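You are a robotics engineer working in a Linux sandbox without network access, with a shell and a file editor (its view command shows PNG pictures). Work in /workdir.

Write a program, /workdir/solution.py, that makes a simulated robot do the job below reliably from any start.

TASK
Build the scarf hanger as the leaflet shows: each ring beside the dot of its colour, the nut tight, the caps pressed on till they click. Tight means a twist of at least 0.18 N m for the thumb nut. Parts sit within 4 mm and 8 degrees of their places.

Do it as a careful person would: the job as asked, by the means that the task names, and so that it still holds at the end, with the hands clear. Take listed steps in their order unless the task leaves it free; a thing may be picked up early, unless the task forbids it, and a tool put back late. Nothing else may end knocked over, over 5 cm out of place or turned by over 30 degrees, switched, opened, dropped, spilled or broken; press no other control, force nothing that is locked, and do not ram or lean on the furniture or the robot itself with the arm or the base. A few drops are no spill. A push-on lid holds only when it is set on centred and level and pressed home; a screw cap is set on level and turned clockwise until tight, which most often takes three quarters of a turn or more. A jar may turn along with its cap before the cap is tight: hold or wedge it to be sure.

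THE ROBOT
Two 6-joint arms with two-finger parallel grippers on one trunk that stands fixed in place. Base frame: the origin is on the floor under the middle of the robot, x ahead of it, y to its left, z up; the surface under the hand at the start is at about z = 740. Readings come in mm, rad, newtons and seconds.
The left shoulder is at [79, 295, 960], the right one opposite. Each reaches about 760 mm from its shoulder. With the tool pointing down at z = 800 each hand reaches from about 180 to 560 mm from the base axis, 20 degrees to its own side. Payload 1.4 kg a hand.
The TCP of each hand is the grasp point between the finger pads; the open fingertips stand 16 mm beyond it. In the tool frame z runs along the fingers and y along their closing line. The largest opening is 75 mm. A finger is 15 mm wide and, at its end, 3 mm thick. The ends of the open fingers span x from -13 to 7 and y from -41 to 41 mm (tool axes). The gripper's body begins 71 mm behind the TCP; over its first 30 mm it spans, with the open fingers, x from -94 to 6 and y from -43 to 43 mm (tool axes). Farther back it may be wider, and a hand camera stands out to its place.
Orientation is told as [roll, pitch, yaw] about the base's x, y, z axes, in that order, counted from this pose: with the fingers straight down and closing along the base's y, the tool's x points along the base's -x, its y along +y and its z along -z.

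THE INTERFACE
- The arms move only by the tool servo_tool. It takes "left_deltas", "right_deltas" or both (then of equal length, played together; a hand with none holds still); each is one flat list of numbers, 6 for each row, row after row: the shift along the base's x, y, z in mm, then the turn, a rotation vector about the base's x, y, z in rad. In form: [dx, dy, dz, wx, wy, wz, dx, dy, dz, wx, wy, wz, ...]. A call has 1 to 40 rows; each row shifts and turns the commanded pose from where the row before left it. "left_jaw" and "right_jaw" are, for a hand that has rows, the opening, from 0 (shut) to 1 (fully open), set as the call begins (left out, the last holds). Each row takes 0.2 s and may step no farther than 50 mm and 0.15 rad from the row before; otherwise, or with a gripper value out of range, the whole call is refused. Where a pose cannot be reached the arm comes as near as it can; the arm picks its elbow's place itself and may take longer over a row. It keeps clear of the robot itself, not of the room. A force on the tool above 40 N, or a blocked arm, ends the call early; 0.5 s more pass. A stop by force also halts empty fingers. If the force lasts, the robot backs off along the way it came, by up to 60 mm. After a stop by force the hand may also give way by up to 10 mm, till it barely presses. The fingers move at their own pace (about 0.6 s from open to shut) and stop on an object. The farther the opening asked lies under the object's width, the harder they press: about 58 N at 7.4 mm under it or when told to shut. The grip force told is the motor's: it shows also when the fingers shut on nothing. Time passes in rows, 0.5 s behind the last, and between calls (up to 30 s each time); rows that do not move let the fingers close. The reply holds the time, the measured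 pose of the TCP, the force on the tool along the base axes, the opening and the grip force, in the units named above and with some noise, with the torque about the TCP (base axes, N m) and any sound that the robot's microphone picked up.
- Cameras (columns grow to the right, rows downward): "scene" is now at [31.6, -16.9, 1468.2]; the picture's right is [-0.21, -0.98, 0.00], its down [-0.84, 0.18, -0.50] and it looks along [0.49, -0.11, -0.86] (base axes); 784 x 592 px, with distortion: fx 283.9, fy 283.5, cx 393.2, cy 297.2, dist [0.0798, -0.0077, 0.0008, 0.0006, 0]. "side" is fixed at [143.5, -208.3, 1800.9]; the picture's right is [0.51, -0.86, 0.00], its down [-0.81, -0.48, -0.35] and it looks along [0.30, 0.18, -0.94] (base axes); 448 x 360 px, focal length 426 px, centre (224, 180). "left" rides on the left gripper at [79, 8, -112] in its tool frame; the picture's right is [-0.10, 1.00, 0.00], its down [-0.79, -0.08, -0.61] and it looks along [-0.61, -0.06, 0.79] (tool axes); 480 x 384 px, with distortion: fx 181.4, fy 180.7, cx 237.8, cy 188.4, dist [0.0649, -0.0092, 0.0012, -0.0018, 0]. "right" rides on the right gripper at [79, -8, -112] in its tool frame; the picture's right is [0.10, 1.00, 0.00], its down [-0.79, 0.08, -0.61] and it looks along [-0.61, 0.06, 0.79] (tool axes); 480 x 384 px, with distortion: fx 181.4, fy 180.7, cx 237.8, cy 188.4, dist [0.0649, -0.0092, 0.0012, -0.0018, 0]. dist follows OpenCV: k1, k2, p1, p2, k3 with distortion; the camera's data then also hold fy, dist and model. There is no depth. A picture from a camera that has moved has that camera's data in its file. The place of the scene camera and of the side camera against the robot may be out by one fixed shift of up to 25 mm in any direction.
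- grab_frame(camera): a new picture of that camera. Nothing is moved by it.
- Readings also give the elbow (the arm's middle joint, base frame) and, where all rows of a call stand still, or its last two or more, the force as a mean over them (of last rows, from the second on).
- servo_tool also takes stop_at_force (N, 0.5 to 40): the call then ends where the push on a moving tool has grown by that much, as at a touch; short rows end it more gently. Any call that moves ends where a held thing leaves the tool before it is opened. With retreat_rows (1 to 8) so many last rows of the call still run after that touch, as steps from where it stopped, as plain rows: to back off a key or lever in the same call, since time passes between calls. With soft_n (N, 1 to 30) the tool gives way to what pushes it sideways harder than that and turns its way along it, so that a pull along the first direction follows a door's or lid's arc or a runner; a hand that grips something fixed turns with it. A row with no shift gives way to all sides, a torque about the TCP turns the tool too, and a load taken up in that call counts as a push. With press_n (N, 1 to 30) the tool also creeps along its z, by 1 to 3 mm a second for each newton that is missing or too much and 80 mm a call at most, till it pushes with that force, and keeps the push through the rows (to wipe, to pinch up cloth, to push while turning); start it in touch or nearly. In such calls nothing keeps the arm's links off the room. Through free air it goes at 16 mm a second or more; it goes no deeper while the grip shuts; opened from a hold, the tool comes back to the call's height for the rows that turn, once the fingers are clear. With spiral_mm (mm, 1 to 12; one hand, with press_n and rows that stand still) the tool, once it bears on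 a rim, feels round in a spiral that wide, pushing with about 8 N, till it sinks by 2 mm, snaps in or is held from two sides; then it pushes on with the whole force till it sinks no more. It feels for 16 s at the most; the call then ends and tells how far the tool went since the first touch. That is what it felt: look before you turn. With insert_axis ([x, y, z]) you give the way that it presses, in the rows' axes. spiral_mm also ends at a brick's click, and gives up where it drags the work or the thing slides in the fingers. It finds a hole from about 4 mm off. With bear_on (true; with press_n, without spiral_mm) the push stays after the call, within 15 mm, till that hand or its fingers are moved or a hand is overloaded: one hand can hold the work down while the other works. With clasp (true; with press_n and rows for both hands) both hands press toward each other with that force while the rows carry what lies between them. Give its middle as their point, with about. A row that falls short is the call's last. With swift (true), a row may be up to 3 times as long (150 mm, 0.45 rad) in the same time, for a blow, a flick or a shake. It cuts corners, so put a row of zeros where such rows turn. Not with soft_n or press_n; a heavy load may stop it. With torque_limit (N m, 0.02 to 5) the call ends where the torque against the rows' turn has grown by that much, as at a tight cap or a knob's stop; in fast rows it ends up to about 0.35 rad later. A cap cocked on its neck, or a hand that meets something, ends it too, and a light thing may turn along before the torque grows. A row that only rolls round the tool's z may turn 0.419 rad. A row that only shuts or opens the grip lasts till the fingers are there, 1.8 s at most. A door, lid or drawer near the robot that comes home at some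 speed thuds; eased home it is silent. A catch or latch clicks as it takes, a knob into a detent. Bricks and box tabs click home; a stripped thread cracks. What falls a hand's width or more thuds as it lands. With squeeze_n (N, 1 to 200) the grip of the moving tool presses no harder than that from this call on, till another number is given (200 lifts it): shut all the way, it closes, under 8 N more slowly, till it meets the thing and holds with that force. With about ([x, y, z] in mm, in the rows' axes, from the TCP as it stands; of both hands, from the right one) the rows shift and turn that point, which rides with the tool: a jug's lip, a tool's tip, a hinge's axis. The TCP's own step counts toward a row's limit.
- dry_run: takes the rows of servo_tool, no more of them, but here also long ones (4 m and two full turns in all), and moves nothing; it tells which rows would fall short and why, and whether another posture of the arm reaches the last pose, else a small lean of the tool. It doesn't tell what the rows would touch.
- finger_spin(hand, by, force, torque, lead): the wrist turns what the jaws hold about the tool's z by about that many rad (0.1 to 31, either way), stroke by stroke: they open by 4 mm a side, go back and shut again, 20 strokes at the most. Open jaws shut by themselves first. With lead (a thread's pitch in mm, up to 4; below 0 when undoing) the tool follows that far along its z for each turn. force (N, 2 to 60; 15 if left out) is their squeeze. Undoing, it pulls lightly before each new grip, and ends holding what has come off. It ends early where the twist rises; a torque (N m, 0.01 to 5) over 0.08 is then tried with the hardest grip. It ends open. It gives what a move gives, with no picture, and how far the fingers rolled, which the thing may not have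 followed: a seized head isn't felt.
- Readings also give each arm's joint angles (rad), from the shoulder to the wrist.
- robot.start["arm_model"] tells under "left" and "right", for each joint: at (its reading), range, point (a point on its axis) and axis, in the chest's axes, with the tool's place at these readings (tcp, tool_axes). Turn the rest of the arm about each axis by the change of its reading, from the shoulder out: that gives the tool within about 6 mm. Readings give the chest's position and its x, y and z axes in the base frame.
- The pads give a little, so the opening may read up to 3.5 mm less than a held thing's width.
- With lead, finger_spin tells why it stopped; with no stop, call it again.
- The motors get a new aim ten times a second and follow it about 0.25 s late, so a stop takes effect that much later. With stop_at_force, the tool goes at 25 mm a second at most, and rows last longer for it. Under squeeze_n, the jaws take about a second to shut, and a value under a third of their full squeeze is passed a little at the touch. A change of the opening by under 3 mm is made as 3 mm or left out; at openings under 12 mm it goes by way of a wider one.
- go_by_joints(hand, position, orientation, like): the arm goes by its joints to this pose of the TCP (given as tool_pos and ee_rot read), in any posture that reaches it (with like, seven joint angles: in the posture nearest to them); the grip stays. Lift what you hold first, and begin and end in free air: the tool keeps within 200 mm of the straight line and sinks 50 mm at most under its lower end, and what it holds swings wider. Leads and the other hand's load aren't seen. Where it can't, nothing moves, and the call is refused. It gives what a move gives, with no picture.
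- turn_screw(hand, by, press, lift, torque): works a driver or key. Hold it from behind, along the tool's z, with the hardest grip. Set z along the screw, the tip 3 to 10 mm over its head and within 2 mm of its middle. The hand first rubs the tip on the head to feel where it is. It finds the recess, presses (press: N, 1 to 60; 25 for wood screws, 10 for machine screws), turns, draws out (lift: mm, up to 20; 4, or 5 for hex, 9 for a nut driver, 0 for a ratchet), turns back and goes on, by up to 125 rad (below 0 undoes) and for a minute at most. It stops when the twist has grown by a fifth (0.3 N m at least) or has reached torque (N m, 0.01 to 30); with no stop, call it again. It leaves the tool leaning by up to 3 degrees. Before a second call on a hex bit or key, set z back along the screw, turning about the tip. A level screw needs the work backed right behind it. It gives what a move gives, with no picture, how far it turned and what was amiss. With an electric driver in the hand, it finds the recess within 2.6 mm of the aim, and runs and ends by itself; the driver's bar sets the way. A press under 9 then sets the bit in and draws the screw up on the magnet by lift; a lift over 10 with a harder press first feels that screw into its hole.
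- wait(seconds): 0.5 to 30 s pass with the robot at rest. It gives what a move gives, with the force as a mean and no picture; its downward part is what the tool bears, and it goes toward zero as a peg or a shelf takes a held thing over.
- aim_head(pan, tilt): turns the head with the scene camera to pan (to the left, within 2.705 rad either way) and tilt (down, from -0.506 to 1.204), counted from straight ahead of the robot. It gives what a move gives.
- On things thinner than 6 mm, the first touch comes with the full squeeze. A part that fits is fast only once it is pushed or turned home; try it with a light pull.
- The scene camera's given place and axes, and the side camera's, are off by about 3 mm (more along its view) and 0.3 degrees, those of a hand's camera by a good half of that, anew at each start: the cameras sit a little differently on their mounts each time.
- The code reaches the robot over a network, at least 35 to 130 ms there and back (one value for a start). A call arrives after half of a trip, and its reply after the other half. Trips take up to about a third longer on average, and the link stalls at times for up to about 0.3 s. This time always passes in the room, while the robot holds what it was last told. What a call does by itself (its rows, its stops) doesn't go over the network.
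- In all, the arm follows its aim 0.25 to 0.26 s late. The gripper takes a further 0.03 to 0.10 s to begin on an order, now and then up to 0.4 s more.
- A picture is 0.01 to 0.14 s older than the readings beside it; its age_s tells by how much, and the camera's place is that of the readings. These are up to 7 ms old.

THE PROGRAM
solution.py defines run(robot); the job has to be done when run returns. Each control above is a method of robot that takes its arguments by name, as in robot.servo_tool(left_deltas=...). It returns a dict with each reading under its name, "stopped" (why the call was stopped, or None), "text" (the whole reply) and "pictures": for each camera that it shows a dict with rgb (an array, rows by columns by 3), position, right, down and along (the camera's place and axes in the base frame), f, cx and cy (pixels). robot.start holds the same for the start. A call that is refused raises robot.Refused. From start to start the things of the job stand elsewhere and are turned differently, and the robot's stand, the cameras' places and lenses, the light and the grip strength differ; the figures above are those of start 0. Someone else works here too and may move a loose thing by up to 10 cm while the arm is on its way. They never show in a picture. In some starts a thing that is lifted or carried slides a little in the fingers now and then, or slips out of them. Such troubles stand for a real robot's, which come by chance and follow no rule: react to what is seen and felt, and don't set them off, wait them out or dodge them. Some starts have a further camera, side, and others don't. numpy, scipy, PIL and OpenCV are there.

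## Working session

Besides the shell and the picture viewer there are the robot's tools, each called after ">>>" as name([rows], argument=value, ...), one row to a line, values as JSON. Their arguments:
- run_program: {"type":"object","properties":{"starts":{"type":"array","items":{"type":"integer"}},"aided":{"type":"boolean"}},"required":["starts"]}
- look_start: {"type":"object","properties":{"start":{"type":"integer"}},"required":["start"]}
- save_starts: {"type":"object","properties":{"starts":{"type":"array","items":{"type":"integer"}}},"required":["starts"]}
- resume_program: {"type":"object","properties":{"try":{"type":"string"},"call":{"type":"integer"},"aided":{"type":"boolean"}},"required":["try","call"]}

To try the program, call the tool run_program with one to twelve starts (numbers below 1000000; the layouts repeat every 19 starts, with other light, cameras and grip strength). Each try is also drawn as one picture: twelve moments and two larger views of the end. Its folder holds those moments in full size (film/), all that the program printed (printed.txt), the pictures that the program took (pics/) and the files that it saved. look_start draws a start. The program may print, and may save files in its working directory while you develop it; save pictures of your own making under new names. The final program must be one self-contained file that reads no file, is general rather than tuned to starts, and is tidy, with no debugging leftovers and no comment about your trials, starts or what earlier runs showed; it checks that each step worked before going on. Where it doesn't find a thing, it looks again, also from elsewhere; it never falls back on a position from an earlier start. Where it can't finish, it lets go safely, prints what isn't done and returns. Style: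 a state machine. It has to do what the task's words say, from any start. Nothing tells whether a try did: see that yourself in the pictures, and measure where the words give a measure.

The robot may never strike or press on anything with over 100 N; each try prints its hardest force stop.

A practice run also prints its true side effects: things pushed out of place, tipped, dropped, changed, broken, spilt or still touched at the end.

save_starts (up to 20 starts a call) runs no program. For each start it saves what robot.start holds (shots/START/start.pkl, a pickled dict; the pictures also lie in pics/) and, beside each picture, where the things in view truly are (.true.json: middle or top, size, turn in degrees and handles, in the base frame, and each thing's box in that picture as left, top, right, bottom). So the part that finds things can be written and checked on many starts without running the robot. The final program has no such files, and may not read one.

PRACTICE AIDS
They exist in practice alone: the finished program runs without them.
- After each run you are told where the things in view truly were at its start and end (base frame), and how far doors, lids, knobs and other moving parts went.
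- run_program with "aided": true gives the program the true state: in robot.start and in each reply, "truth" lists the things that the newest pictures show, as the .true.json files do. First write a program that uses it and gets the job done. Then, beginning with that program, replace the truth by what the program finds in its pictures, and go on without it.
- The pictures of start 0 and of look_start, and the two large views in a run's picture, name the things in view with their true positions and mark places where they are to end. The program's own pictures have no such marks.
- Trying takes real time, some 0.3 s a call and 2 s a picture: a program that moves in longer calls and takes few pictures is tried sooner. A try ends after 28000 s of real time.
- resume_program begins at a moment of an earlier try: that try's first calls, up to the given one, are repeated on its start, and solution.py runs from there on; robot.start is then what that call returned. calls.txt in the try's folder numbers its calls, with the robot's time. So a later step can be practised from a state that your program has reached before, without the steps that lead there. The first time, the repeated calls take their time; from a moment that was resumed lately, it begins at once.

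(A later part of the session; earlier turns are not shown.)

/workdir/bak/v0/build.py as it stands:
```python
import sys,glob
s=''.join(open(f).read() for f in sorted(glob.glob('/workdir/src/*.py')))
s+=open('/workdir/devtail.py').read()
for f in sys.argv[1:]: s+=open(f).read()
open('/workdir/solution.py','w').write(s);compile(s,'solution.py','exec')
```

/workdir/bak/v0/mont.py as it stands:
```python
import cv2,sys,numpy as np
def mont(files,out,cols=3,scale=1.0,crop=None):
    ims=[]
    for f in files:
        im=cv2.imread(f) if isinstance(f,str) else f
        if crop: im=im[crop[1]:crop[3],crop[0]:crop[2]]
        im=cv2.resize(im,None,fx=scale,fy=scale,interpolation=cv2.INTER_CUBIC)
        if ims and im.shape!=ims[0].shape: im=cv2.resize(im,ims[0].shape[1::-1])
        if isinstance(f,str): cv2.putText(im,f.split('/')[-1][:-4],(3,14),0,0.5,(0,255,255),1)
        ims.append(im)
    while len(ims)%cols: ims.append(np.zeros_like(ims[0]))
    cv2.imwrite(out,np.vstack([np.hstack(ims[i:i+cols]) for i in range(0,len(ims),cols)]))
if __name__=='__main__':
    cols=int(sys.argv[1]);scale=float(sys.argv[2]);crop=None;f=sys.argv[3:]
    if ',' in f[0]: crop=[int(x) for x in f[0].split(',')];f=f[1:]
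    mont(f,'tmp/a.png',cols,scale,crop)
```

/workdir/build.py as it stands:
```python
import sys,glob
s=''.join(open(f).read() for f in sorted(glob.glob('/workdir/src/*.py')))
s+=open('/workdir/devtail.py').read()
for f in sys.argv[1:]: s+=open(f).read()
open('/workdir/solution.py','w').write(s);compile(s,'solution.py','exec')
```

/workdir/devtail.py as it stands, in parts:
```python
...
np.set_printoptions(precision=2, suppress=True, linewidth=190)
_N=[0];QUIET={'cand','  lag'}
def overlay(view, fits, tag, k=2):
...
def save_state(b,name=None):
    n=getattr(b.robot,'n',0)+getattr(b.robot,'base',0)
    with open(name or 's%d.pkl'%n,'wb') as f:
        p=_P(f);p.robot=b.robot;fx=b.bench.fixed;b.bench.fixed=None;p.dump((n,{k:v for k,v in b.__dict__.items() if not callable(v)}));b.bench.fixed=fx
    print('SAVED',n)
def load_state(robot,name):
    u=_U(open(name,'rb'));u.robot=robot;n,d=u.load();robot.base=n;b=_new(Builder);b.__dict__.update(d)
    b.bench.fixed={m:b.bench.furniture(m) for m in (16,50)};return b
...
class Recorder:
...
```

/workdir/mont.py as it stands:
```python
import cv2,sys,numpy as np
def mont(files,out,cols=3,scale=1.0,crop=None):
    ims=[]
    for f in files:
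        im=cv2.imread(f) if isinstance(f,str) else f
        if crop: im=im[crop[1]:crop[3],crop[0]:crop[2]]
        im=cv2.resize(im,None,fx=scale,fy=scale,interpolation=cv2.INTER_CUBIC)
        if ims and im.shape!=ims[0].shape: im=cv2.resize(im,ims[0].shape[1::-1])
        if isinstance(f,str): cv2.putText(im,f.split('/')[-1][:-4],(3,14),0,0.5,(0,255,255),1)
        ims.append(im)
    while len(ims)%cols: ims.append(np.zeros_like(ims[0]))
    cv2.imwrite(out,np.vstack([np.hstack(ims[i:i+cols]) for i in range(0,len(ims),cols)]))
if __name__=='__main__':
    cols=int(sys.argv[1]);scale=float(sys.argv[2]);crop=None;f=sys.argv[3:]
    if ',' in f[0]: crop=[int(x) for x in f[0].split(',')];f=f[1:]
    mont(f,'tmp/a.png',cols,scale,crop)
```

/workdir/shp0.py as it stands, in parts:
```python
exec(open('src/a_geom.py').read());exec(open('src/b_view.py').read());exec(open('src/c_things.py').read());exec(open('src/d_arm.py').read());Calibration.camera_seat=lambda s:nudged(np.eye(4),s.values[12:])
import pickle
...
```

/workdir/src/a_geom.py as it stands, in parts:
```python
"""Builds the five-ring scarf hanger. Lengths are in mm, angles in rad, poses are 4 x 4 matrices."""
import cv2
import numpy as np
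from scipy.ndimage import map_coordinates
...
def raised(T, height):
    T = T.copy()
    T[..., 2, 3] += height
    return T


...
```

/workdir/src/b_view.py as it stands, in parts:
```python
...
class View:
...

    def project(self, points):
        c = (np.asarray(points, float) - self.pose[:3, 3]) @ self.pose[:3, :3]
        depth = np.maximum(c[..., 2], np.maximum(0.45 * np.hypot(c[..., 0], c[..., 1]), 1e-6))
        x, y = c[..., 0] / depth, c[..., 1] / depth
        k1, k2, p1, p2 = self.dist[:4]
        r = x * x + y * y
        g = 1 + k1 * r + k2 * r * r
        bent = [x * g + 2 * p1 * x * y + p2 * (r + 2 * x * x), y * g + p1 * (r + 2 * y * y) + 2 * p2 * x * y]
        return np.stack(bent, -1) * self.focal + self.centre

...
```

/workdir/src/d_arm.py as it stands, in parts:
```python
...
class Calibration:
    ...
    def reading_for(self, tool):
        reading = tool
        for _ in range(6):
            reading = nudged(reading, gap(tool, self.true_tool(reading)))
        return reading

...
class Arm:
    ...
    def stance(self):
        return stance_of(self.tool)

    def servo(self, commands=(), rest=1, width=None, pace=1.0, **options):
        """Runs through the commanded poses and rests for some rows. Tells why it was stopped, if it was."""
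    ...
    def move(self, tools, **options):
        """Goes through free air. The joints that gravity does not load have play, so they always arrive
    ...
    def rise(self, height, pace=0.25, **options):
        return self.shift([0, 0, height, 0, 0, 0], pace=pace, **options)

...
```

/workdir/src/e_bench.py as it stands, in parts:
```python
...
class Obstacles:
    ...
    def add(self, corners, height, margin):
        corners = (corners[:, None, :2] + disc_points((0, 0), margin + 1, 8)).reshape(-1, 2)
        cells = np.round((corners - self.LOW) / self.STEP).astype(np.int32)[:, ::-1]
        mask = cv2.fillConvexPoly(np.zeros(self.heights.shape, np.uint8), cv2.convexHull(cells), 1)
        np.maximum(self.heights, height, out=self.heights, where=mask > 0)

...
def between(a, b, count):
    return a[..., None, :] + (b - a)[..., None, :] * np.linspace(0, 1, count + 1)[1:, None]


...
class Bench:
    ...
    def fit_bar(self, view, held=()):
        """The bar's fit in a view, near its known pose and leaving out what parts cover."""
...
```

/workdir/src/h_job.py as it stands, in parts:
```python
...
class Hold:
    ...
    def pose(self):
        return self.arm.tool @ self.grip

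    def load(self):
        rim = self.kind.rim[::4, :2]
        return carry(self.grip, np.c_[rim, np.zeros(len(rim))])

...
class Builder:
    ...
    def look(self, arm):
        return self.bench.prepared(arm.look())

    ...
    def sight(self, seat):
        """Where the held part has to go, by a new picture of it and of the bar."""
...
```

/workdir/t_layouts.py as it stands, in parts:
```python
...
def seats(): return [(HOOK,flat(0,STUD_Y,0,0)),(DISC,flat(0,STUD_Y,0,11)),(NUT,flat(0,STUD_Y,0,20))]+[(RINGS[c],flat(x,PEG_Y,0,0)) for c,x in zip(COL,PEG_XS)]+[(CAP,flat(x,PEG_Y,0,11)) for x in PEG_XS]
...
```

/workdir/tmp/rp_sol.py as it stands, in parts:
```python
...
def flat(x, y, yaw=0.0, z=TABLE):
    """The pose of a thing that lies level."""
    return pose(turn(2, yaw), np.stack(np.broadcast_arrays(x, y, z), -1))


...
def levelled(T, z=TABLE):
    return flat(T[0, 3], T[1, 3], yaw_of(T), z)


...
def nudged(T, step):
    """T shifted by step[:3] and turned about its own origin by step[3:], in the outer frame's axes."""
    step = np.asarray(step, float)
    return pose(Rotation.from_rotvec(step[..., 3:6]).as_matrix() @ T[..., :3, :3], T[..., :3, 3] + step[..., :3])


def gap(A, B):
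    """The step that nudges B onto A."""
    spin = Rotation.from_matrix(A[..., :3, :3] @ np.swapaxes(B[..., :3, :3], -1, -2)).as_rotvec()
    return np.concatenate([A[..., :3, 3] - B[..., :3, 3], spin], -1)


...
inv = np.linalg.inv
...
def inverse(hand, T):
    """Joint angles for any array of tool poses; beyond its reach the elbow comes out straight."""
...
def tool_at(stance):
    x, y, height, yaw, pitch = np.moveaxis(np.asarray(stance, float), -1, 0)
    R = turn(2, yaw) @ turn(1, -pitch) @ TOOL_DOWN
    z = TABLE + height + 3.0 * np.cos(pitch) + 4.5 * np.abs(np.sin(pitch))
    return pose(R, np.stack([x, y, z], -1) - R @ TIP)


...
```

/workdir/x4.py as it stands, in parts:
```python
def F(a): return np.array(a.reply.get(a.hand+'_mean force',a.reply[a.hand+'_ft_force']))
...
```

View /workdir/tmp/a.png

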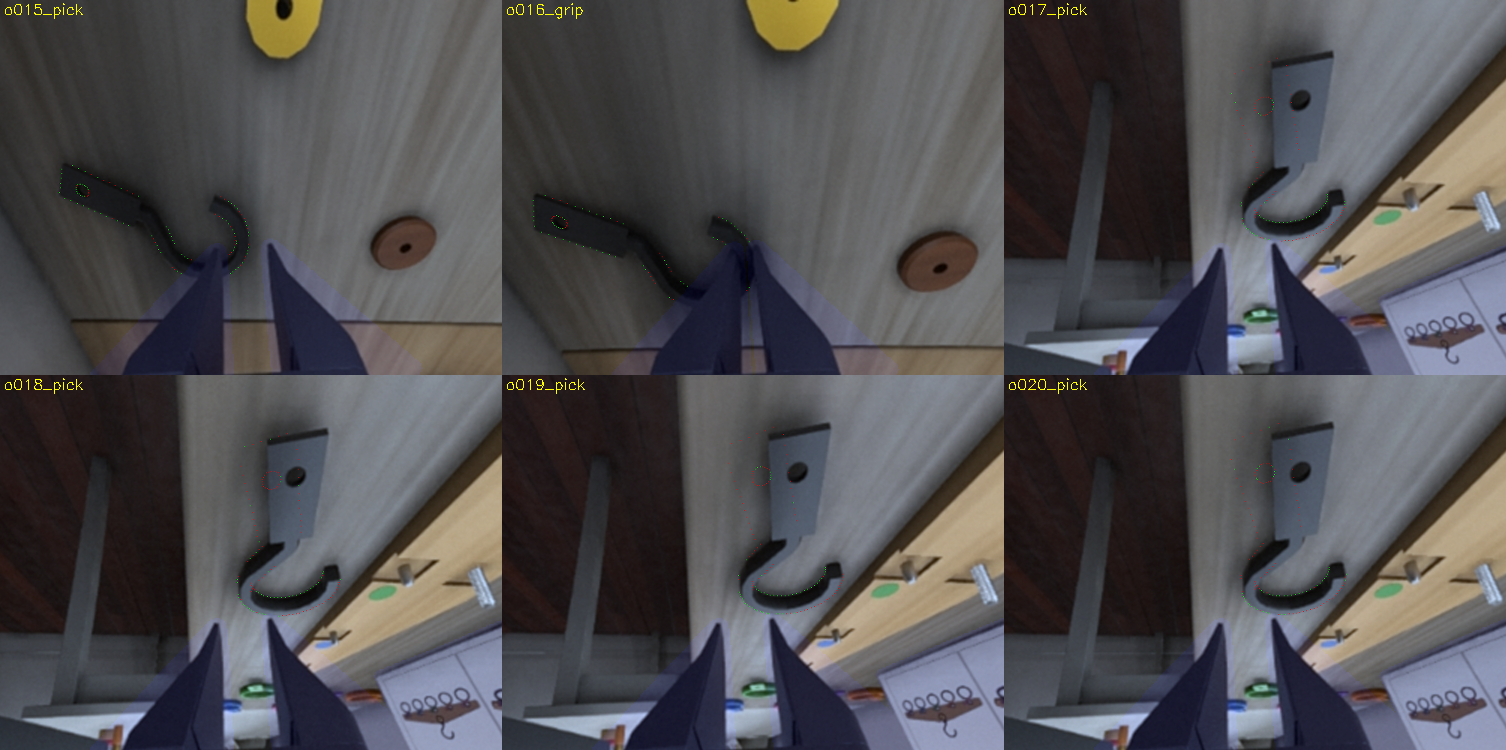

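>>> resume_program(try="014_start4", call=95)

```text
start 4: the program ran to its end; ended at 328 s after 39 calls; force stops 0; side effects: none; picture: runs/015_start4/film.png
truly, at the start (base frame, mm): hanger bar middle [300.0, 2.0, 755.0], turned -90.0 degrees; hanger ring middle [409.0, -441.0, 746.0], turned -98.0 degrees; hanger ring middle [514.0, -327.0, 746.0], turned -66.0 degrees; hanger ring middle [307.0, -310.0, 746.0], turned 8.0 degrees; hanger ring middle [241.0, -430.0, 746.0], turned -9.0 degrees; hanger ring middle [401.0, -306.0, 746.0], turned 173.0 degrees; hanger hook middle [483.0, 387.0, 746.0], turned -67.0 degrees; clamp disc middle [485.0, 269.0, 744.0], turned -32.0 degrees; thumb nut middle [410.0, 89.0, 746.0], turned 44.0 degrees; ring cap middle [310.0, 300.0, 747.0], turned -158.0 degrees; ring cap middle [250.0, 280.0, 747.0], turned -122.0 degrees; ring cap middle [262.0, 357.0, 747.0], turned 88.0 degrees; ring cap middle [370.0, 230.0, 747.0], turned -27.0 degrees; ring cap middle [349.0, 353.0, 747.0], turned 45.0 degrees; rolled undercap middle [110.0, -625.0, 775.0], turned -90.0 degrees; leaflet middle [528.0, 2.0, 888.0], turned -90.0 degrees
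truly, at the end (base frame, mm): hanger bar middle [303.0, -2.0, 755.0], turned -92.0 degrees; hanger ring middle [409.0, -441.0, 746.0], turned -98.0 degrees; hanger ring middle [514.0, -327.0, 746.0], turned -66.0 degrees; hanger ring middle [307.0, -310.0, 746.0], turned 8.0 degrees; hanger ring middle [241.0, -430.0, 746.0], turned -9.0 degrees; hanger ring middle [401.0, -306.0, 746.0], turned 173.0 degrees; hanger hook middle [363.0, -2.0, 746.0], turned -90.0 degrees; clamp disc middle [321.0, -3.0, 756.0], turned -81.0 degrees; thumb nut middle [321.0, -2.0, 772.0], turned 19.0 degrees; ring cap middle [310.0, 300.0, 747.0], turned -158.0 degrees; ring cap middle [250.0, 280.0, 747.0], turned -122.0 degrees; ring cap middle [262.0, 357.0, 747.0], turned 88.0 degrees; ring cap middle [370.0, 230.0, 747.0], turned -27.0 degrees; ring cap middle [349.0, 353.0, 747.0], turned 45.0 degrees; leaflet middle [528.0, 2.0, 888.0], turned -90.0 degrees; lip balm middle [190.0, -625.0, 772.0], turned -90.0 degrees
12 1.68]
  stage 6 [0.42 0.14 1.08]
  stage 0 [ 0.01 -0.82  0.47]
shut [-0.05 -0.25 -0.64  0.    0.   -0.  ] 26.00 59.70
grip n27/0.60 p[407.3   92.21 741.74] r[-0.02  0.01  0.  ] sw-0.28 [0.31 0.56 0.06] [-0.02  0.01  0.  ] 26.00
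grip n13/0.29 p[318.15  -1.91 782.4 ] r[-0.08 -0.23  6.01] sw0.23 [-0.2   0.7   0.02] [-0.04 -0.02  0.  ] 26.00
bar n95/0.80 p[299.76  -3.96 740.65] r[ -0.1   -0.   -90.19] sw0.05
sight [ 0.11  2.11 21.78] [-0.06 -0.24 -0.  ]
grip n21/0.47 p[317.78  -4.07 776.95] r[-0.01 -0.18  6.01] sw-0.63 [-0.25 -0.56 -0.13] [ 0.06 -0.03 -0.  ] 26.00
bar n92/0.81 p[300.19  -4.19 740.51] r[ -0.05   0.02 -90.15] sw0.04
sight [-0.68  0.18 16.46] [ 0.01 -0.18 -0.  ]
grip n19/0.42 p[317.95  -2.91 776.84] r[-0.11 -0.15  6.01] sw0.41 [-0.19  0.98  0.06] [-0.05 -0.02 -0.  ] 26.00
bar n89/0.79 p[300.07  -4.23 740.36] r[ -0.03   0.11 -90.16] sw0.03
sight [-0.38  1.41 16.49] [-0.1  -0.17 -0.  ]
grip n19/0.42 p[318.4   -4.58 773.83] r[ 0.1  -0.11  5.89] sw-0.44 [-0.13 -0.24 -0.06] [ 0.   -0.01  0.  ] 26.00
bar n91/0.81 p[300.37  -4.23 740.43] r[ -0.03   0.03 -90.13] sw0.07
sight [-0.23 -0.3  13.41] [ 0.11 -0.1   0.  ]
SAVED 127
SUNK 10 [-0.13 -0.3  13.21] [0.07 0.02 1.85]
SAVED 128
SUNK 8 [-0.11 -0.41 13.19] [-1.01  1.2   2.23]
SAVED 129
SUNK 6 [-0.1  -0.61 12.99] [-0.11  0.4   3.36]
SAVED 130
SUNK 4 [-0.1  -0.61 12.89] [-0.44  0.61  4.42]
SAVED 131
grip n21/0.47 p[318.61  -5.1  773.29] r[ 0.04 -0.22  5.89] sw-0.53 [-0.05 -0.45 -0.09] [ 0.01 -0.02  0.  ] 26.00
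bar n94/0.83 p[300.36  -4.44 739.96] r[ -0.04   0.06 -90.17] sw0.03
sight [-0.02 -0.58 13.34] [ 0.06 -0.21  0.  ]
time: 328.1
left_tool_pos: [321.6, -19.8, 775.0]
left_ee_rot: [0.008, -0.023, -2.744]
left_ft_force: [-1.1, 1.6, -0.1]
left_mean force: [-0.74, 1.31, 0.2]
left_torque: [-0.05, 0.02, -0.02]
left_grip_width: 75.0
left_grip_force: 0.1
left_joint angles: [0.981, 0.719, 0.0, 1.693, 0.726, 1.546, -1.765]
left_elbow: [168.1, 139.0, 1159.0]
right_tool_pos: [210.6, -514.6, 976.9]
right_ee_rot: [-0.01, 0.001, -0.597]
right_ft_force: [-0.3, -0.6, -0.3]
right_mean force: [-0.13, 0.04, -0.07]
right_torque: [-0.03, 0.02, 0.04]
right_grip_width: 75.0
right_grip_force: 0.0
right_joint angles: [-0.902, 0.119, 0.0, 1.71, 1.311, 1.581, -0.304]
right_elbow: [92.2, -339.8, 1222.0]
chest position: [0.0, 0.2, 960.0]
chest axes: [[1.0, 0.0, 0.0], [0.0, 1.0, 0.0], [0.0, 0.0, 1.0]]
head pan, tilt: [-0.002, 0.949]
fingers rolled: 1.222
strokes: 4
[ 5.02 -3.8  -3.77] 75.0 [323.26  -8.25  18.04  -2.59  -0.  ]
after
```

```bash
cd /workdir; R=runs/015_start4; tail -4 $R/calls.txt; cat > tmp/last.py <<'E'
import pickle,sys
def calls(d):
    f=open(d+'/calls.pkl','rb');pickle.load(f);o=[]
    while True:
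        try:o.append(pickle.load(f))
        except EOFError:return o
if __name__=='__main__':
    for n,k,r in calls(sys.argv[1]):
        if n=='finger_spin': print(k,{a:b for a,b in r.items() if not a.startswith(('right','chest','pictures','text'))});print(r['text'][-200:])
E
python3 tmp/last.py $R; ls $R/o0* | tail -14 | tr '\n' ' '; python3 mont.py 4 1.5 360,220,620,450 $R/o00[45]* $(ls $R/o0*grip* | tail -5) $(ls $R/o0* | tail -1)
```

```text
131 253.5 s servo_tool
132 253.6 s grab_frame
133 328.1 s finger_spin
134 328.2 s grab_frame
{'hand': 'left', 'by': 6.28, 'lead': 1.0} {'stopped': None, 'time': 328.1, 'left_tool_pos': [321.6, -19.8, 775.0], 'left_ee_rot': [0.008, -0.023, -2.744], 'left_ft_force': [-1.1, 1.6, -0.1], 'left_mean force': [-0.74, 1.31, 0.2], 'left_torque': [-0.05, 0.02, -0.02], 'left_grip_width': 75.0, 'left_grip_force': 0.1, 'left_joint angles': [0.981, 0.719, 0.0, 1.693, 0.726, 1.546, -1.765], 'left_elbow': [168.1, 139.0, 1159.0], 'head pan, tilt': [-0.002, 0.949], 'fingers rolled': 1.222, 'strokes': 4}
]
right_elbow: [92.2, -339.8, 1222.0]
chest position: [0.0, 0.2, 960.0]
chest axes: [[1.0, 0.0, 0.0], [0.0, 1.0, 0.0], [0.0, 0.0, 1.0]]
head pan, tilt: [-0.002, 0.949]
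fingers rolled: 1.222
strokes: 4
runs/015_start4/o002_grip.png runs/015_start4/o003_pick.png runs/015_start4/o004_grip.png runs/015_start4/o005_grip.png runs/015_start4/o006_bar.png runs/015_start4/o007_grip.png runs/015_start4/o008_bar.png runs/015_start4/o009_grip.png runs/015_start4/o010_bar.png runs/015_start4/o011_grip.png runs/015_start4/o012_bar.png runs/015_start4/o013_grip.png runs/015_start4/o014_bar.png runs/015_start4/o015_after.png 
```

View /workdir/tmp/a.png

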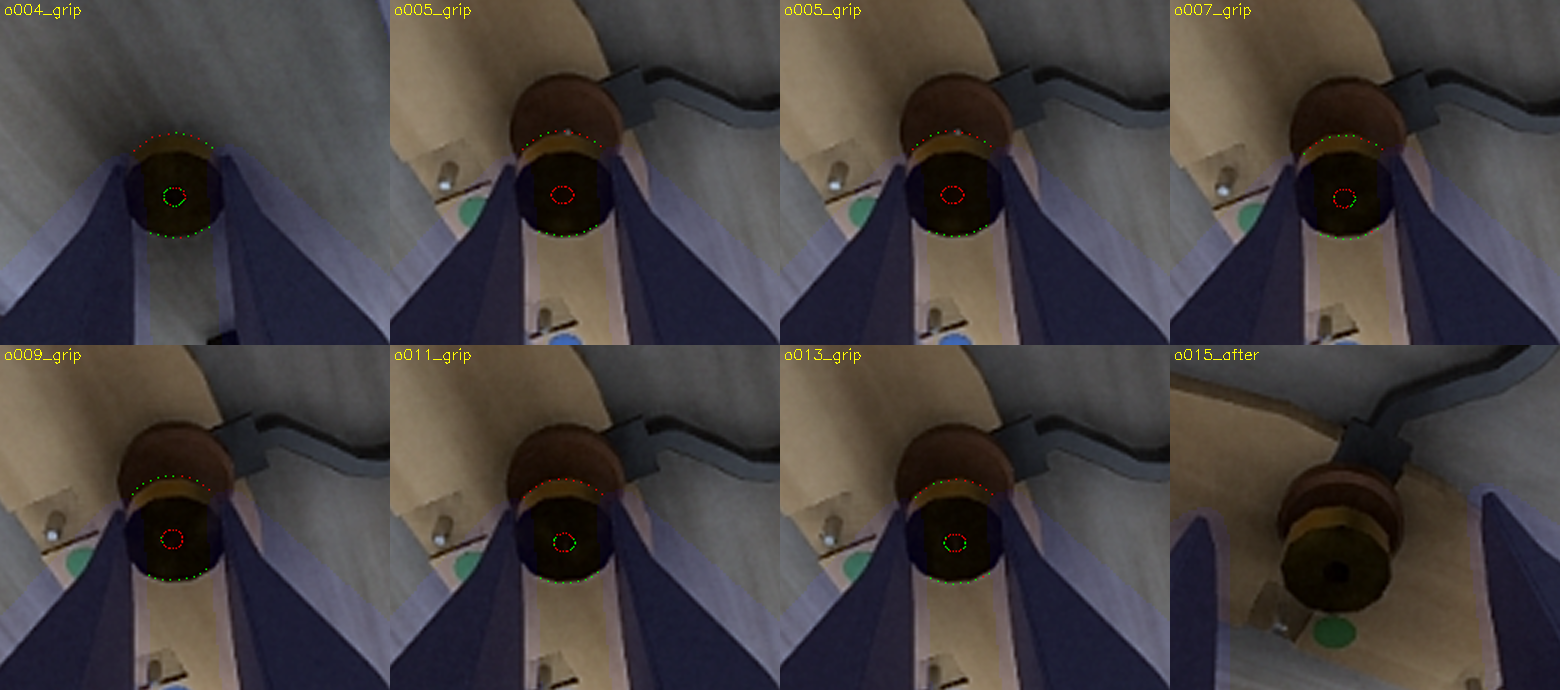

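```bash
cd /workdir; cat > x6.py <<'E'
def T(a): return np.array(a.reply[a.hand+'_torque'])
def twist(a,centre,angle,sink=0,**k):
    t=a.tool;n=int(abs(angle)/.1)+1;C=flat(*centre)
    tools=np.array([C@flat(0,0,angle*u,-sink*u)@inv(C)@t for u in np.linspace(0,1,n+1)[1:]]);lag=gap(a.command,a.reading)
    return a.servo(nudged(a.calibration.reading_for(tools),lag*[0,0,1,0,0,0]),**k)
def run(robot):
    robot=Recorder(robot);b=load_state(robot,'/workdir/runs/015_start4/s131.pkl');seat=b.bench.seats[2];goal=b.goal
    a=b.hold.arm;h=lambda:gap(b.hold.pose,goal)[:3];c=b.hold.pose[:2,3]
    def p(n): print(n,h(),'yaw %.2f'%a.stance[3],F(a),T(a),a.width,a.reply['stopped'],[k for k in a.reply if not k.startswith(('left','right','chest','head','time','text','pict','stopped'))])
    p('start');print(inverse(a.hand,a.reading),[t for t in robot.start.get('truth',[]) if 'nut' in t['name']])
    for s in range(4):
        for k in range(5):
            twist(a,c,-.4,rest=2);p('tw')
        print([t for t in robot.grab_frame(camera='left').get('truth',[]) if 'nut' in t['name'] or 'bar' in t['name']][-1:])
        a.servo(width=38,rest=3);a.command=a.reading;twist(a,c,2.0);a.rise(-0.1);a.servo(width=0,rest=4);p('regrip');a.rise(-2)
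        save_state(b)
    b.sight(seat)
E
python3 build.py x4.py x6.py
```

```text
(no output)
```

>>> resume_program(try="015_start4", call=131, aided=true)

```text
start 4: the program crashed; ended at 336 s after 45 calls; force stops 0; side effects: none; picture: runs/016_start4/film.png
truly, at the start (base frame, mm): hanger bar middle [300.0, 2.0, 755.0], turned -90.0 degrees; hanger ring middle [409.0, -441.0, 746.0], turned -98.0 degrees; hanger ring middle [514.0, -327.0, 746.0], turned -66.0 degrees; hanger ring middle [307.0, -310.0, 746.0], turned 8.0 degrees; hanger ring middle [241.0, -430.0, 746.0], turned -9.0 degrees; hanger ring middle [401.0, -306.0, 746.0], turned 173.0 degrees; hanger hook middle [483.0, 387.0, 746.0], turned -67.0 degrees; clamp disc middle [485.0, 269.0, 744.0], turned -32.0 degrees; thumb nut middle [410.0, 89.0, 746.0], turned 44.0 degrees; ring cap middle [310.0, 300.0, 747.0], turned -158.0 degrees; ring cap middle [250.0, 280.0, 747.0], turned -122.0 degrees; ring cap middle [262.0, 357.0, 747.0], turned 88.0 degrees; ring cap middle [370.0, 230.0, 747.0], turned -27.0 degrees; ring cap middle [349.0, 353.0, 747.0], turned 45.0 degrees; rolled undercap middle [110.0, -625.0, 775.0], turned -90.0 degrees; leaflet middle [528.0, 2.0, 888.0], turned -90.0 degrees
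truly, at the end (base frame, mm): hanger bar middle [281.0, 45.0, 755.0], turned -89.0 degrees; hanger ring middle [409.0, -441.0, 746.0], turned -98.0 degrees; hanger ring middle [514.0, -327.0, 746.0], turned -66.0 degrees; hanger ring middle [307.0, -310.0, 746.0], turned 8.0 degrees; hanger ring middle [241.0, -430.0, 746.0], turned -9.0 degrees; hanger ring middle [401.0, -306.0, 746.0], turned 173.0 degrees; hanger hook middle [342.0, 44.0, 746.0], turned -92.0 degrees; clamp disc middle [299.0, 46.0, 756.0], turned -45.0 degrees; thumb nut middle [299.0, 45.0, 772.0], turned -25.0 degrees; ring cap middle [310.0, 300.0, 747.0], turned -158.0 degrees; ring cap middle [250.0, 280.0, 747.0], turned -122.0 degrees; ring cap middle [262.0, 357.0, 747.0], turned 88.0 degrees; ring cap middle [370.0, 230.0, 747.0], turned -27.0 degrees; ring cap middle [349.0, 353.0, 747.0], turned 45.0 degrees; leaflet middle [528.0, 2.0, 888.0], turned -90.0 degrees; lip balm middle [190.0, -625.0, 772.0], turned -90.0 degrees
] 0.0 None ['truth']
tw [ -7.96 -12.01   1.2 ] yaw -2.55 [ 1.51 -2.43 -0.73] [0.02 0.03 0.02] 0.0 None ['truth']
tw [-13.7  -10.32  -0.04] yaw -2.92 [ 0.59 -1.71 -0.76] [ 0.   -0.02  0.02] 0.0 None ['truth']
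[{'name': 'thumb nut', 'centre': [306.0, 10.0, 772.0], 'size': [28.0, 28.0, 13.0], 'yaw': -26.0, 'tilt': 0, 'foot_top_z': [766.0, 779.0]}]
regrip [13.4  -4.8   0.98] yaw -0.92 [ 0.68 -0.98 -0.17] [ 0.02 -0.01  0.02] 0.0 None ['truth']
SAVED 153
tw [ 9.3  -5.19 -2.49] yaw -1.30 [ 1.75 -2.31 -0.66] [ 0.05 -0.01 -0.01] 0.0 None ['truth']
tw [ 4.94 -4.56 -1.7 ] yaw -1.69 [ 1.78 -2.73 -0.67] [ 0.01 -0.03  0.  ] 0.0 None ['truth']
tw [ 2.01 -2.06 -2.1 ] yaw -2.08 [ 1.33 -1.91 -0.77] [ 0.03 -0.01  0.  ] 0.0 None ['truth']
tw [ 0.    0.7  -1.51] yaw -2.47 [ 1.44 -1.39 -0.9 ] [0.   0.01 0.  ] 0.0 None ['truth']
tw [-1.63  4.22 -1.68] yaw -2.86 [ 1.12 -1.89 -0.93] [ 0.02 -0.02 -0.02] 0.0 None ['truth']
[{'name': 'thumb nut', 'centre': [303.0, 28.0, 772.0], 'size': [28.0, 28.0, 13.0], 'yaw': -25.0, 'tilt': 0, 'foot_top_z': [766.0, 779.0]}]
regrip [-2.31 -0.11  0.82] yaw -0.87 [ 0.58 -1.    0.  ] [ 0.03 -0.02  0.02] 0.0 None ['truth']
SAVED 164
tw [-2.11  4.51 -3.64] yaw -1.27 [ 0.63 -0.5  -0.22] [-0.07  0.    0.04] 0.0 None ['truth']
tw [-0.65  8.45 -3.38] yaw -1.67 [ 1.42 -2.05 -0.79] [ 0.   -0.02  0.03] 0.0 None ['truth']
tw [ 2.26 11.27 -3.34] yaw -2.07 [ 0.59 -0.78 -0.44] [-0.01  0.01 -0.03] 0.0 None ['truth']
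tw [ 4.73 13.54 -3.54] yaw -2.47 [ 0.49 -0.45 -0.52] [-0.03  0.03  0.01] 0.0 None ['truth']
tw [ 7.25 13.16 -2.49] yaw -2.87 [ 0.4  -0.87 -0.69] [-0.01  0.01  0.01] 0.0 None ['truth']
[{'name': 'thumb nut', 'centre': [301.0, 39.0, 772.0], 'size': [28.0, 28.0, 13.0], 'yaw': -25.0, 'tilt': 0, 'foot_top_z': [766.0, 779.0]}]
regrip [-13.38   2.98  -0.28] yaw -0.87 [-0.1  -0.08  0.  ] [-0.01 -0.01 -0.03] 0.0 None ['truth']
SAVED 175
grip n4/0.22 p[305.57  -1.96 759.21] r[ 1.52  0.97 64.22] sw0.01 [-0.14 -0.38  0.02] [0. 0. 0.] 0.00
bar n10/0.05 p[304.57  -4.15 739.42] r[ -0.     0.02 -90.41] sw-0.01
Traceback (most recent call last):
  File "solution.py", line 1317, in run
    b.sight(seat)
    ~~~~~~~^^^^^^
  File "solution.py", line 1201, in sight
    raise Trouble("the bar is not where it was")
<run_path>.Trouble: the bar is not where it was
```

```bash
cd /workdir; head -17 runs/016_start4/printed.txt | cut -c1-220
```

```text
start [-0.1  -0.61 12.89] yaw -1.89 [-0.44  0.61  4.42] [ 0.07  0.07 -0.02] 26.0 None []
[-0.97  0.75 -0.01 -0.76 -0.02 -1.08] [{'name': 'thumb nut', 'centre': [318.0, 0.0, 777.0], 'size': [28.0, 28.0, 13.0], 'yaw': 57.0, 'tilt': 0, 'foot_top_z': [771.0, 784.0]}]
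tw [-0.39  0.7   8.95] yaw -2.29 [ 0.05 -0.47  1.83] [0.09 0.19 0.  ] 25.6 None ['truth']
tw [-0.52  0.59  8.44] yaw -2.69 [-0.08 -0.42  3.66] [0.01 0.12 0.01] 25.0 None ['truth']
tw [-2.03  0.    8.69] yaw -2.89 [ 0.8 -0.5  2.8] [0.06 0.17 0.02] 25.0 None ['truth']
tw [-2.34 -0.72  8.68] yaw -2.90 [ 0.2 -0.8  4.1] [0.08 0.16 0.01] 25.0 None ['truth']
tw [-2.2  -0.51  8.63] yaw -2.91 [ 1.33 -1.18  3.07] [0.09 0.11 0.02] 25.0 None ['truth']
[{'name': 'thumb nut', 'centre': [318.0, 2.0, 772.0], 'size': [28.0, 28.0, 13.0], 'yaw': -10.0, 'tilt': 0, 'foot_top_z': [766.0, 779.0]}]
regrip [ 3.22 -6.55  4.75] yaw -0.92 [ 0.45 -0.97  0.07] [ 0.01 -0.08 -0.03] 0.0 None ['truth']
SAVED 142
tw [ 0.43 -8.35  0.35] yaw -1.33 [ 2.45 -3.27 -1.27] [ 0.01 -0.05  0.  ] 0.0 None ['truth']
tw [ -2.22 -10.23   0.87] yaw -1.73 [ 0.14 -0.05 -0.64] [-0.03 -0.01  0.  ] 0.0 None ['truth']
tw [ -4.58 -11.54   0.93] yaw -2.14 [ 1.74 -3.57 -0.28] [0.   0.   0.02] 0.0 None ['truth']
tw [ -7.96 -12.01   1.2 ] yaw -2.55 [ 1.51 -2.43 -0.73] [0.02 0.03 0.02] 0.0 None ['truth']
tw [-13.7  -10.32  -0.04] yaw -2.92 [ 0.59 -1.71 -0.76] [ 0.   -0.02  0.02] 0.0 None ['truth']
[{'name': 'thumb nut', 'centre': [306.0, 10.0, 772.0], 'size': [28.0, 28.0, 13.0], 'yaw': -26.0, 'tilt': 0, 'foot_top_z': [766.0, 779.0]}]
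regrip [13.4  -4.8   0.98] yaw -0.92 [ 0.68 -0.98 -0.17] [ 0.02 -0.01  0.02] 0.0 None ['truth']
```

```bash
cd /workdir; cat > x6.py <<'E'
def T(a): return np.array(a.reply[a.hand+'_torque'])
def go(a,A,B,**k):
    return a.servo(a.calibration.reading_for(tool_at(between(np.array(A),np.array(B),int(abs(A[3]-B[3])/.1)+1))),**k)
def run(robot):
    robot=Recorder(robot);b=load_state(robot,'/workdir/runs/015_start4/s131.pkl');seat=b.bench.seats[2];goal=b.goal
    a=b.hold.arm;h=lambda:gap(b.hold.pose,goal)[:3]
    def p(n): print(n,a.stance,F(a),T(a),a.width,a.reply['stopped'],'j6 lag %.3f'%(inverse(a.hand,a.command)-inverse(a.hand,a.reading))[5])
    def tr():
        r=robot.grab_frame(camera='left');print('   TRUE',[(t['centre'],t['yaw']) for t in r.get('truth',[]) if 'nut' in t['name'] or 'bar' in t['name']])
    s=a.stance;p('start');go(a,s+[0,0,-6,0,0],s+[0,0,-6,-.8,0],rest=2);p('in');tr()
    z=a.stance[2];x,y=a.stance[:2];lo,hi=-2.6,0.6;now=a.stance[3]
    for k in range(14):
        a.servo(width=42,rest=3);go(a,[x,y,z,now,0],[x,y,z,hi,0],rest=2)
        f=b.bench.fit_bar(b.look(a));b.bench.bar=levelled(f.pose);x,y=(f.pose@seat.pose)[:2,3]
        go(a,[x,y,z,hi,0],[x,y,z,hi,0],width=0,rest=4);p('grip')
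        st=go(a,[x,y,z,hi,0],[x,y,z-.5,lo,0],rest=2,torque_limit=.1);p('turned');tr();z-=.5;now=a.stance[3]
        save_state(b)
        if st: break
E
sed -i "s/QUIET={'cand','  lag'}/QUIET={'cand','  lag','bar','  stage'}/" devtail.py; python3 build.py x4.py x6.py
```

```text
(no output)
```

>>> resume_program(try="015_start4", call=131, aided=true)

```text
start 4: the program ran to its end; ended at 511 s after 80 calls; force stops 0; side effects: hanger nut is still touched; picture: runs/017_start4/film.png
truly, at the start (base frame, mm): hanger bar middle [300.0, 2.0, 755.0], turned -90.0 degrees; hanger ring middle [409.0, -441.0, 746.0], turned -98.0 degrees; hanger ring middle [514.0, -327.0, 746.0], turned -66.0 degrees; hanger ring middle [307.0, -310.0, 746.0], turned 8.0 degrees; hanger ring middle [241.0, -430.0, 746.0], turned -9.0 degrees; hanger ring middle [401.0, -306.0, 746.0], turned 173.0 degrees; hanger hook middle [483.0, 387.0, 746.0], turned -67.0 degrees; clamp disc middle [485.0, 269.0, 744.0], turned -32.0 degrees; thumb nut middle [410.0, 89.0, 746.0], turned 44.0 degrees; ring cap middle [310.0, 300.0, 747.0], turned -158.0 degrees; ring cap middle [250.0, 280.0, 747.0], turned -122.0 degrees; ring cap middle [262.0, 357.0, 747.0], turned 88.0 degrees; ring cap middle [370.0, 230.0, 747.0], turned -27.0 degrees; ring cap middle [349.0, 353.0, 747.0], turned 45.0 degrees; rolled undercap middle [110.0, -625.0, 775.0], turned -90.0 degrees; leaflet middle [528.0, 2.0, 888.0], turned -90.0 degrees
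truly, at the end (base frame, mm): hanger bar middle [312.0, 21.0, 756.0], turned -146.0 degrees; hanger ring middle [409.0, -441.0, 746.0], turned -98.0 degrees; hanger ring middle [514.0, -327.0, 746.0], turned -66.0 degrees; hanger ring middle [307.0, -310.0, 746.0], turned 8.0 degrees; hanger ring middle [241.0, -430.0, 746.0], turned -9.0 degrees; hanger ring middle [401.0, -306.0, 746.0], turned 173.0 degrees; hanger hook middle [344.0, -30.0, 746.0], turned -149.0 degrees; clamp disc middle [321.0, 7.0, 756.0], turned -101.0 degrees; thumb nut middle [322.0, 6.0, 767.0], turned -21.0 degrees; ring cap middle [310.0, 300.0, 747.0], turned -158.0 degrees; ring cap middle [250.0, 280.0, 747.0], turned -122.0 degrees; ring cap middle [262.0, 357.0, 747.0], turned 88.0 degrees; ring cap middle [370.0, 230.0, 747.0], turned -27.0 degrees; ring cap middle [349.0, 353.0, 747.0], turned 45.0 degrees; leaflet middle [532.0, 2.0, 888.0], turned -91.0 degrees; lip balm middle [190.0, -625.0, 772.0], turned -90.0 degrees
[([304.0, 20.0, 756.0], -148.0), ([313.0, 5.0, 770.0], -172.0)]
SAVED 163
grip [312.21   1.14  24.28   0.59  -0.  ] [-1.4   0.39 -0.05] [-0.07 -0.01 -0.02] 25.2 None j6 lag 0.009
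turned [314.32   0.72  24.41  -2.6    0.01] [ 1.37 -1.15  0.1 ] [0.02 0.15 0.  ] 25.2 None j6 lag 0.004
   TRUE [([304.0, 21.0, 756.0], -148.0), ([313.0, 6.0, 770.0], 7.0)]
SAVED 169
grip [313.38   1.99  24.18   0.59  -0.  ] [ 1.05 -1.45 -0.2 ] [ 0.    0.1  -0.04] 25.0 None j6 lag 0.009
turned [314.19   2.8   23.74  -2.6    0.01] [ 1.33 -1.38  0.08] [-0.08  0.1   0.04] 25.0 None j6 lag 0.002
   TRUE [([305.0, 24.0, 756.0], -148.0), ([314.0, 9.0, 769.0], -171.0)]
SAVED 175
grip [313.8    2.9   23.68   0.59   0.  ] [-1.67  1.23  0.22] [-0.06 -0.04 -0.01] 25.2 None j6 lag 0.008
turned [315.31   2.42  23.82  -2.6    0.01] [ 2.1  -2.8   0.08] [-0.01  0.17  0.01] 25.2 None j6 lag 0.004
   TRUE [([305.0, 23.0, 756.0], -148.0), ([314.0, 8.0, 769.0], 7.0)]
SAVED 181
grip [314.99   3.01  22.87   0.59   0.  ] [-0.69  0.21  0.2 ] [-0.02 -0.05  0.03] 25.0 None j6 lag 0.009
turned [314.5    1.69  22.68  -2.6    0.01] [ 1.27 -0.64  0.11] [0.02 0.1  0.04] 25.0 None j6 lag 0.003
   TRUE [([306.0, 23.0, 756.0], -148.0), ([315.0, 8.0, 768.0], -171.0)]
SAVED 187
grip [313.69   1.85  22.88   0.59  -0.  ] [ 1.08 -1.07 -0.05] [0.07 0.03 0.  ] 25.0 None j6 lag 0.010
turned [316.56  -0.19  23.2   -2.6    0.01] [ 2.03 -2.88 -0.05] [-0.01  0.07 -0.01] 25.0 None j6 lag 0.008
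   TRUE [([306.0, 19.0, 756.0], -148.0), ([315.0, 4.0, 768.0], 7.0)]
SAVED 193
grip [315.49   0.96  23.85   0.59   0.  ] [-0.42 -0.07 -0.03] [-0.08  0.09  0.01] 25.2 None j6 lag 0.009
turned [316.02   1.51  23.47  -2.6    0.01] [ 0.51 -1.17  0.08] [0.06 0.08 0.03] 25.0 None j6 lag 0.004
   TRUE [([306.0, 22.0, 756.0], -148.0), ([315.0, 7.0, 767.0], -173.0)]
SAVED 199
grip [316.6    1.9   21.61   0.59  -0.  ] [-2.08  1.55 -0.21] [-0.05 -0.03  0.03] 25.2 None j6 lag 0.006
turned [319.92   0.95  21.6   -2.6    0.01] [ 1.41 -1.57  0.07] [-0.01  0.09  0.  ] 25.0 None j6 lag 0.007
   TRUE [([310.0, 21.0, 756.0], -147.0), ([320.0, 6.0, 767.0], 7.0)]
SAVED 205
grip [319.     0.89  20.9    0.59  -0.  ] [-0.4   0.61  0.16] [-0.05 -0.02 -0.03] 25.0 None j6 lag 0.010
turned [319.59   0.54  20.72   0.04  -0.01] [ 1.7 -0.1  0.7] [0.   0.   0.01] 25.0 stopped in row 7 (left hand): the torque grew by the amount asked; the commanded pose is now the measured one j6 lag 0.000
   TRUE [([312.0, 21.0, 756.0], -146.0), ([322.0, 6.0, 767.0], -21.0)]
SAVED 211
```

```bash
cd /workdir; grep -v SAVED runs/017_start4/printed.txt | head -34 | cut -c1-220
```

```text
start [318.32  -5.46  34.66  -1.89  -0.  ] [-0.44  0.61  4.42] [ 0.07  0.07 -0.02] 26.0 None j6 lag 0.001
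in [319.24  -3.43  29.99  -2.69  -0.01] [ 0.64 -1.53  1.26] [0.07 0.05 0.04] 25.2 None j6 lag -0.004
   TRUE [([300.0, 2.0, 755.0], -90.0), ([318.0, 1.0, 772.0], 6.0)]
grip [318.69  -2.31  27.35   0.59  -0.  ] [ 0.7  -1.04 -0.04] [ 0.08 -0.04  0.  ] 25.0 None j6 lag 0.007
turned [319.98  -4.26  27.52  -2.6    0.01] [ 1.83 -2.36  0.32] [-0.02  0.1   0.01] 25.0 None j6 lag 0.001
   TRUE [([303.0, 6.0, 756.0], -104.0), ([320.0, 2.0, 772.0], -172.0)]
grip [315.7   -2.98  27.18   0.6    0.  ] [ 2.04 -0.76  0.08] [-0.02  0.08 -0.09] 25.2 None j6 lag 0.007
turned [315.46  -5.89  27.92  -2.6   -0.  ] [ 1.46 -0.82  0.05] [-0.04  0.06  0.03] 25.2 None j6 lag 0.004
   TRUE [([298.0, 5.0, 756.0], -109.0), ([314.0, -1.0, 772.0], 7.0)]
grip [312.77  -4.21  26.87   0.59  -0.  ] [-1.47  1.18 -0.06] [-0.05 -0.03  0.02] 25.2 None j6 lag 0.006
turned [317.58  -6.69  27.39  -2.6    0.  ] [ 1.73 -1.91 -0.14] [0.04 0.08 0.02] 25.2 None j6 lag 0.003
   TRUE [([302.0, 6.0, 756.0], -117.0), ([317.0, -2.0, 772.0], -173.0)]
grip [316.72  -1.53  25.8    0.59  -0.  ] [-1.92  0.75  0.12] [-0.04 -0.09  0.03] 25.2 None j6 lag 0.005
turned [319.43  -2.89  26.36  -2.61   0.01] [ 0.83 -0.69 -0.09] [ 0.   -0.04 -0.01] 25.0 None j6 lag 0.011
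   TRUE [([308.0, 16.0, 756.0], -145.0), ([318.0, 2.0, 771.0], 7.0)]
grip [315.34  -2.24  26.12   0.59   0.  ] [ 0.8  -0.54  0.09] [-0.02  0.04  0.  ] 25.0 None j6 lag 0.006
turned [313.06  -0.72  25.56  -2.6    0.01] [ 1.47 -1.87  0.44] [0.   0.11 0.  ] 25.0 None j6 lag 0.005
   TRUE [([304.0, 20.0, 756.0], -148.0), ([313.0, 5.0, 770.0], -172.0)]
grip [312.21   1.14  24.28   0.59  -0.  ] [-1.4   0.39 -0.05] [-0.07 -0.01 -0.02] 25.2 None j6 lag 0.009
turned [314.32   0.72  24.41  -2.6    0.01] [ 1.37 -1.15  0.1 ] [0.02 0.15 0.  ] 25.2 None j6 lag 0.004
   TRUE [([304.0, 21.0, 756.0], -148.0), ([313.0, 6.0, 770.0], 7.0)]
grip [313.38   1.99  24.18   0.59  -0.  ] [ 1.05 -1.45 -0.2 ] [ 0.    0.1  -0.04] 25.0 None j6 lag 0.009
turned [314.19   2.8   23.74  -2.6    0.01] [ 1.33 -1.38  0.08] [-0.08  0.1   0.04] 25.0 None j6 lag 0.002
   TRUE [([305.0, 24.0, 756.0], -148.0), ([314.0, 9.0, 769.0], -171.0)]
grip [313.8    2.9   23.68   0.59   0.  ] [-1.67  1.23  0.22] [-0.06 -0.04 -0.01] 25.2 None j6 lag 0.008
turned [315.31   2.42  23.82  -2.6    0.01] [ 2.1  -2.8   0.08] [-0.01  0.17  0.01] 25.2 None j6 lag 0.004
   TRUE [([305.0, 23.0, 756.0], -148.0), ([314.0, 8.0, 769.0], 7.0)]
grip [314.99   3.01  22.87   0.59   0.  ] [-0.69  0.21  0.2 ] [-0.02 -0.05  0.03] 25.0 None j6 lag 0.009
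turned [314.5    1.69  22.68  -2.6    0.01] [ 1.27 -0.64  0.11] [0.02 0.1  0.04] 25.0 None j6 lag 0.003
   TRUE [([306.0, 23.0, 756.0], -148.0), ([315.0, 8.0, 768.0], -171.0)]
grip [313.69   1.85  22.88   0.59  -0.  ] [ 1.08 -1.07 -0.05] [0.07 0.03 0.  ] 25.0 None j6 lag 0.010
turned [316.56  -0.19  23.2   -2.6    0.01] [ 2.03 -2.88 -0.05] [-0.01  0.07 -0.01] 25.0 None j6 lag 0.008
   TRUE [([306.0, 19.0, 756.0], -148.0), ([315.0, 4.0, 768.0], 7.0)]
grip [315.49   0.96  23.85   0.59   0.  ] [-0.42 -0.07 -0.03] [-0.08  0.09  0.01] 25.2 None j6 lag 0.009
```

```bash
cd /workdir; python3 - <<'E'
s=open('src/b_view.py').read()
s=s.replace('''    def project(self, points):''','''    def within(self, frame):
        """The same view in another frame."""
        view = copy.copy(self)
        view.pose = inv(frame) @ self.pose
        return view

    def project(self, points):''')
open('src/b_view.py','w').write(s)
s=open('src/a_geom.py').read()
s=s.replace("import cv2\n","import copy\n\nimport cv2\n")
open('src/a_geom.py','w').write(s)
E
cat > x7.py <<'E'
def wiggle(a,R=2.5,turns=3,n=30):
    u=np.arange(1,n+1)/n;c=a.command
    P=np.c_[R*u**.6*np.cos(2*np.pi*turns*u),R*u**.6*np.sin(2*np.pi*turns*u),np.zeros((n,4))]
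    a.servo(list(nudged(c,P))+[c],rest=2)
def trial(b,seat,entry,methods,offs):
    hold=b.hold;a=hold.arm;hold.check=lambda v:None;QUIET.add('sight')
    for m in methods:
      for r,ang in offs:
        goal=b.sight(seat);h=lambda:gap(hold.pose,goal)[:3]
        a.move([raised(nudged(goal,[r*np.cos(ang),r*np.sin(ang),0,0,0,0])@inv(hold.grip),entry+5)]);goal=b.sight(seat);b0=b.bench.bar
        a.rise(entry-4-h()[2],pace=.08,rest=3);h0=h();f0=F(a);t0=a.reply['time'];txt=''
        if h0[2]>entry-2:
            if m=='own': wiggle(a)
            else:
                a.servo(rest=3,press_n=6,spiral_mm=4,insert_axis=[0,0,-1]);a.command=a.reading;txt=str(a.reply['stopped'])+' '+a.reply['text'].split('head pan')[1].split('\n',1)[-1][:200].replace('\n','; ')
        h1=h();f1=F(a);t=a.reply['time']-t0;b.sight(seat);g=gap(b.bench.bar,b0)
        print(m,'land',h0,'F%.1f'%f0[2],'->',h1,'F%.1f'%f1[2],'bar',g[:2],'%.1f'%np.degrees(g[5]),'%.0fs'%t,txt)
        a.rise(entry+8-h()[2])
def run(robot):
    robot=Recorder(robot);b=load_state(robot,'/workdir/runs/015_start4/s131.pkl');seat=b.bench.seats[2]
    b.hold.grip=b.hold.taken;b.hold.arm.rise(12)
    trial(b,seat,13,['own','spiral'],[(1.3,k*1.57) for k in range(4)]+[(2.3,.8+k*1.57) for k in range(4)])
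E
python3 build.py x4.py x7.py
```

```text
(no output)
```

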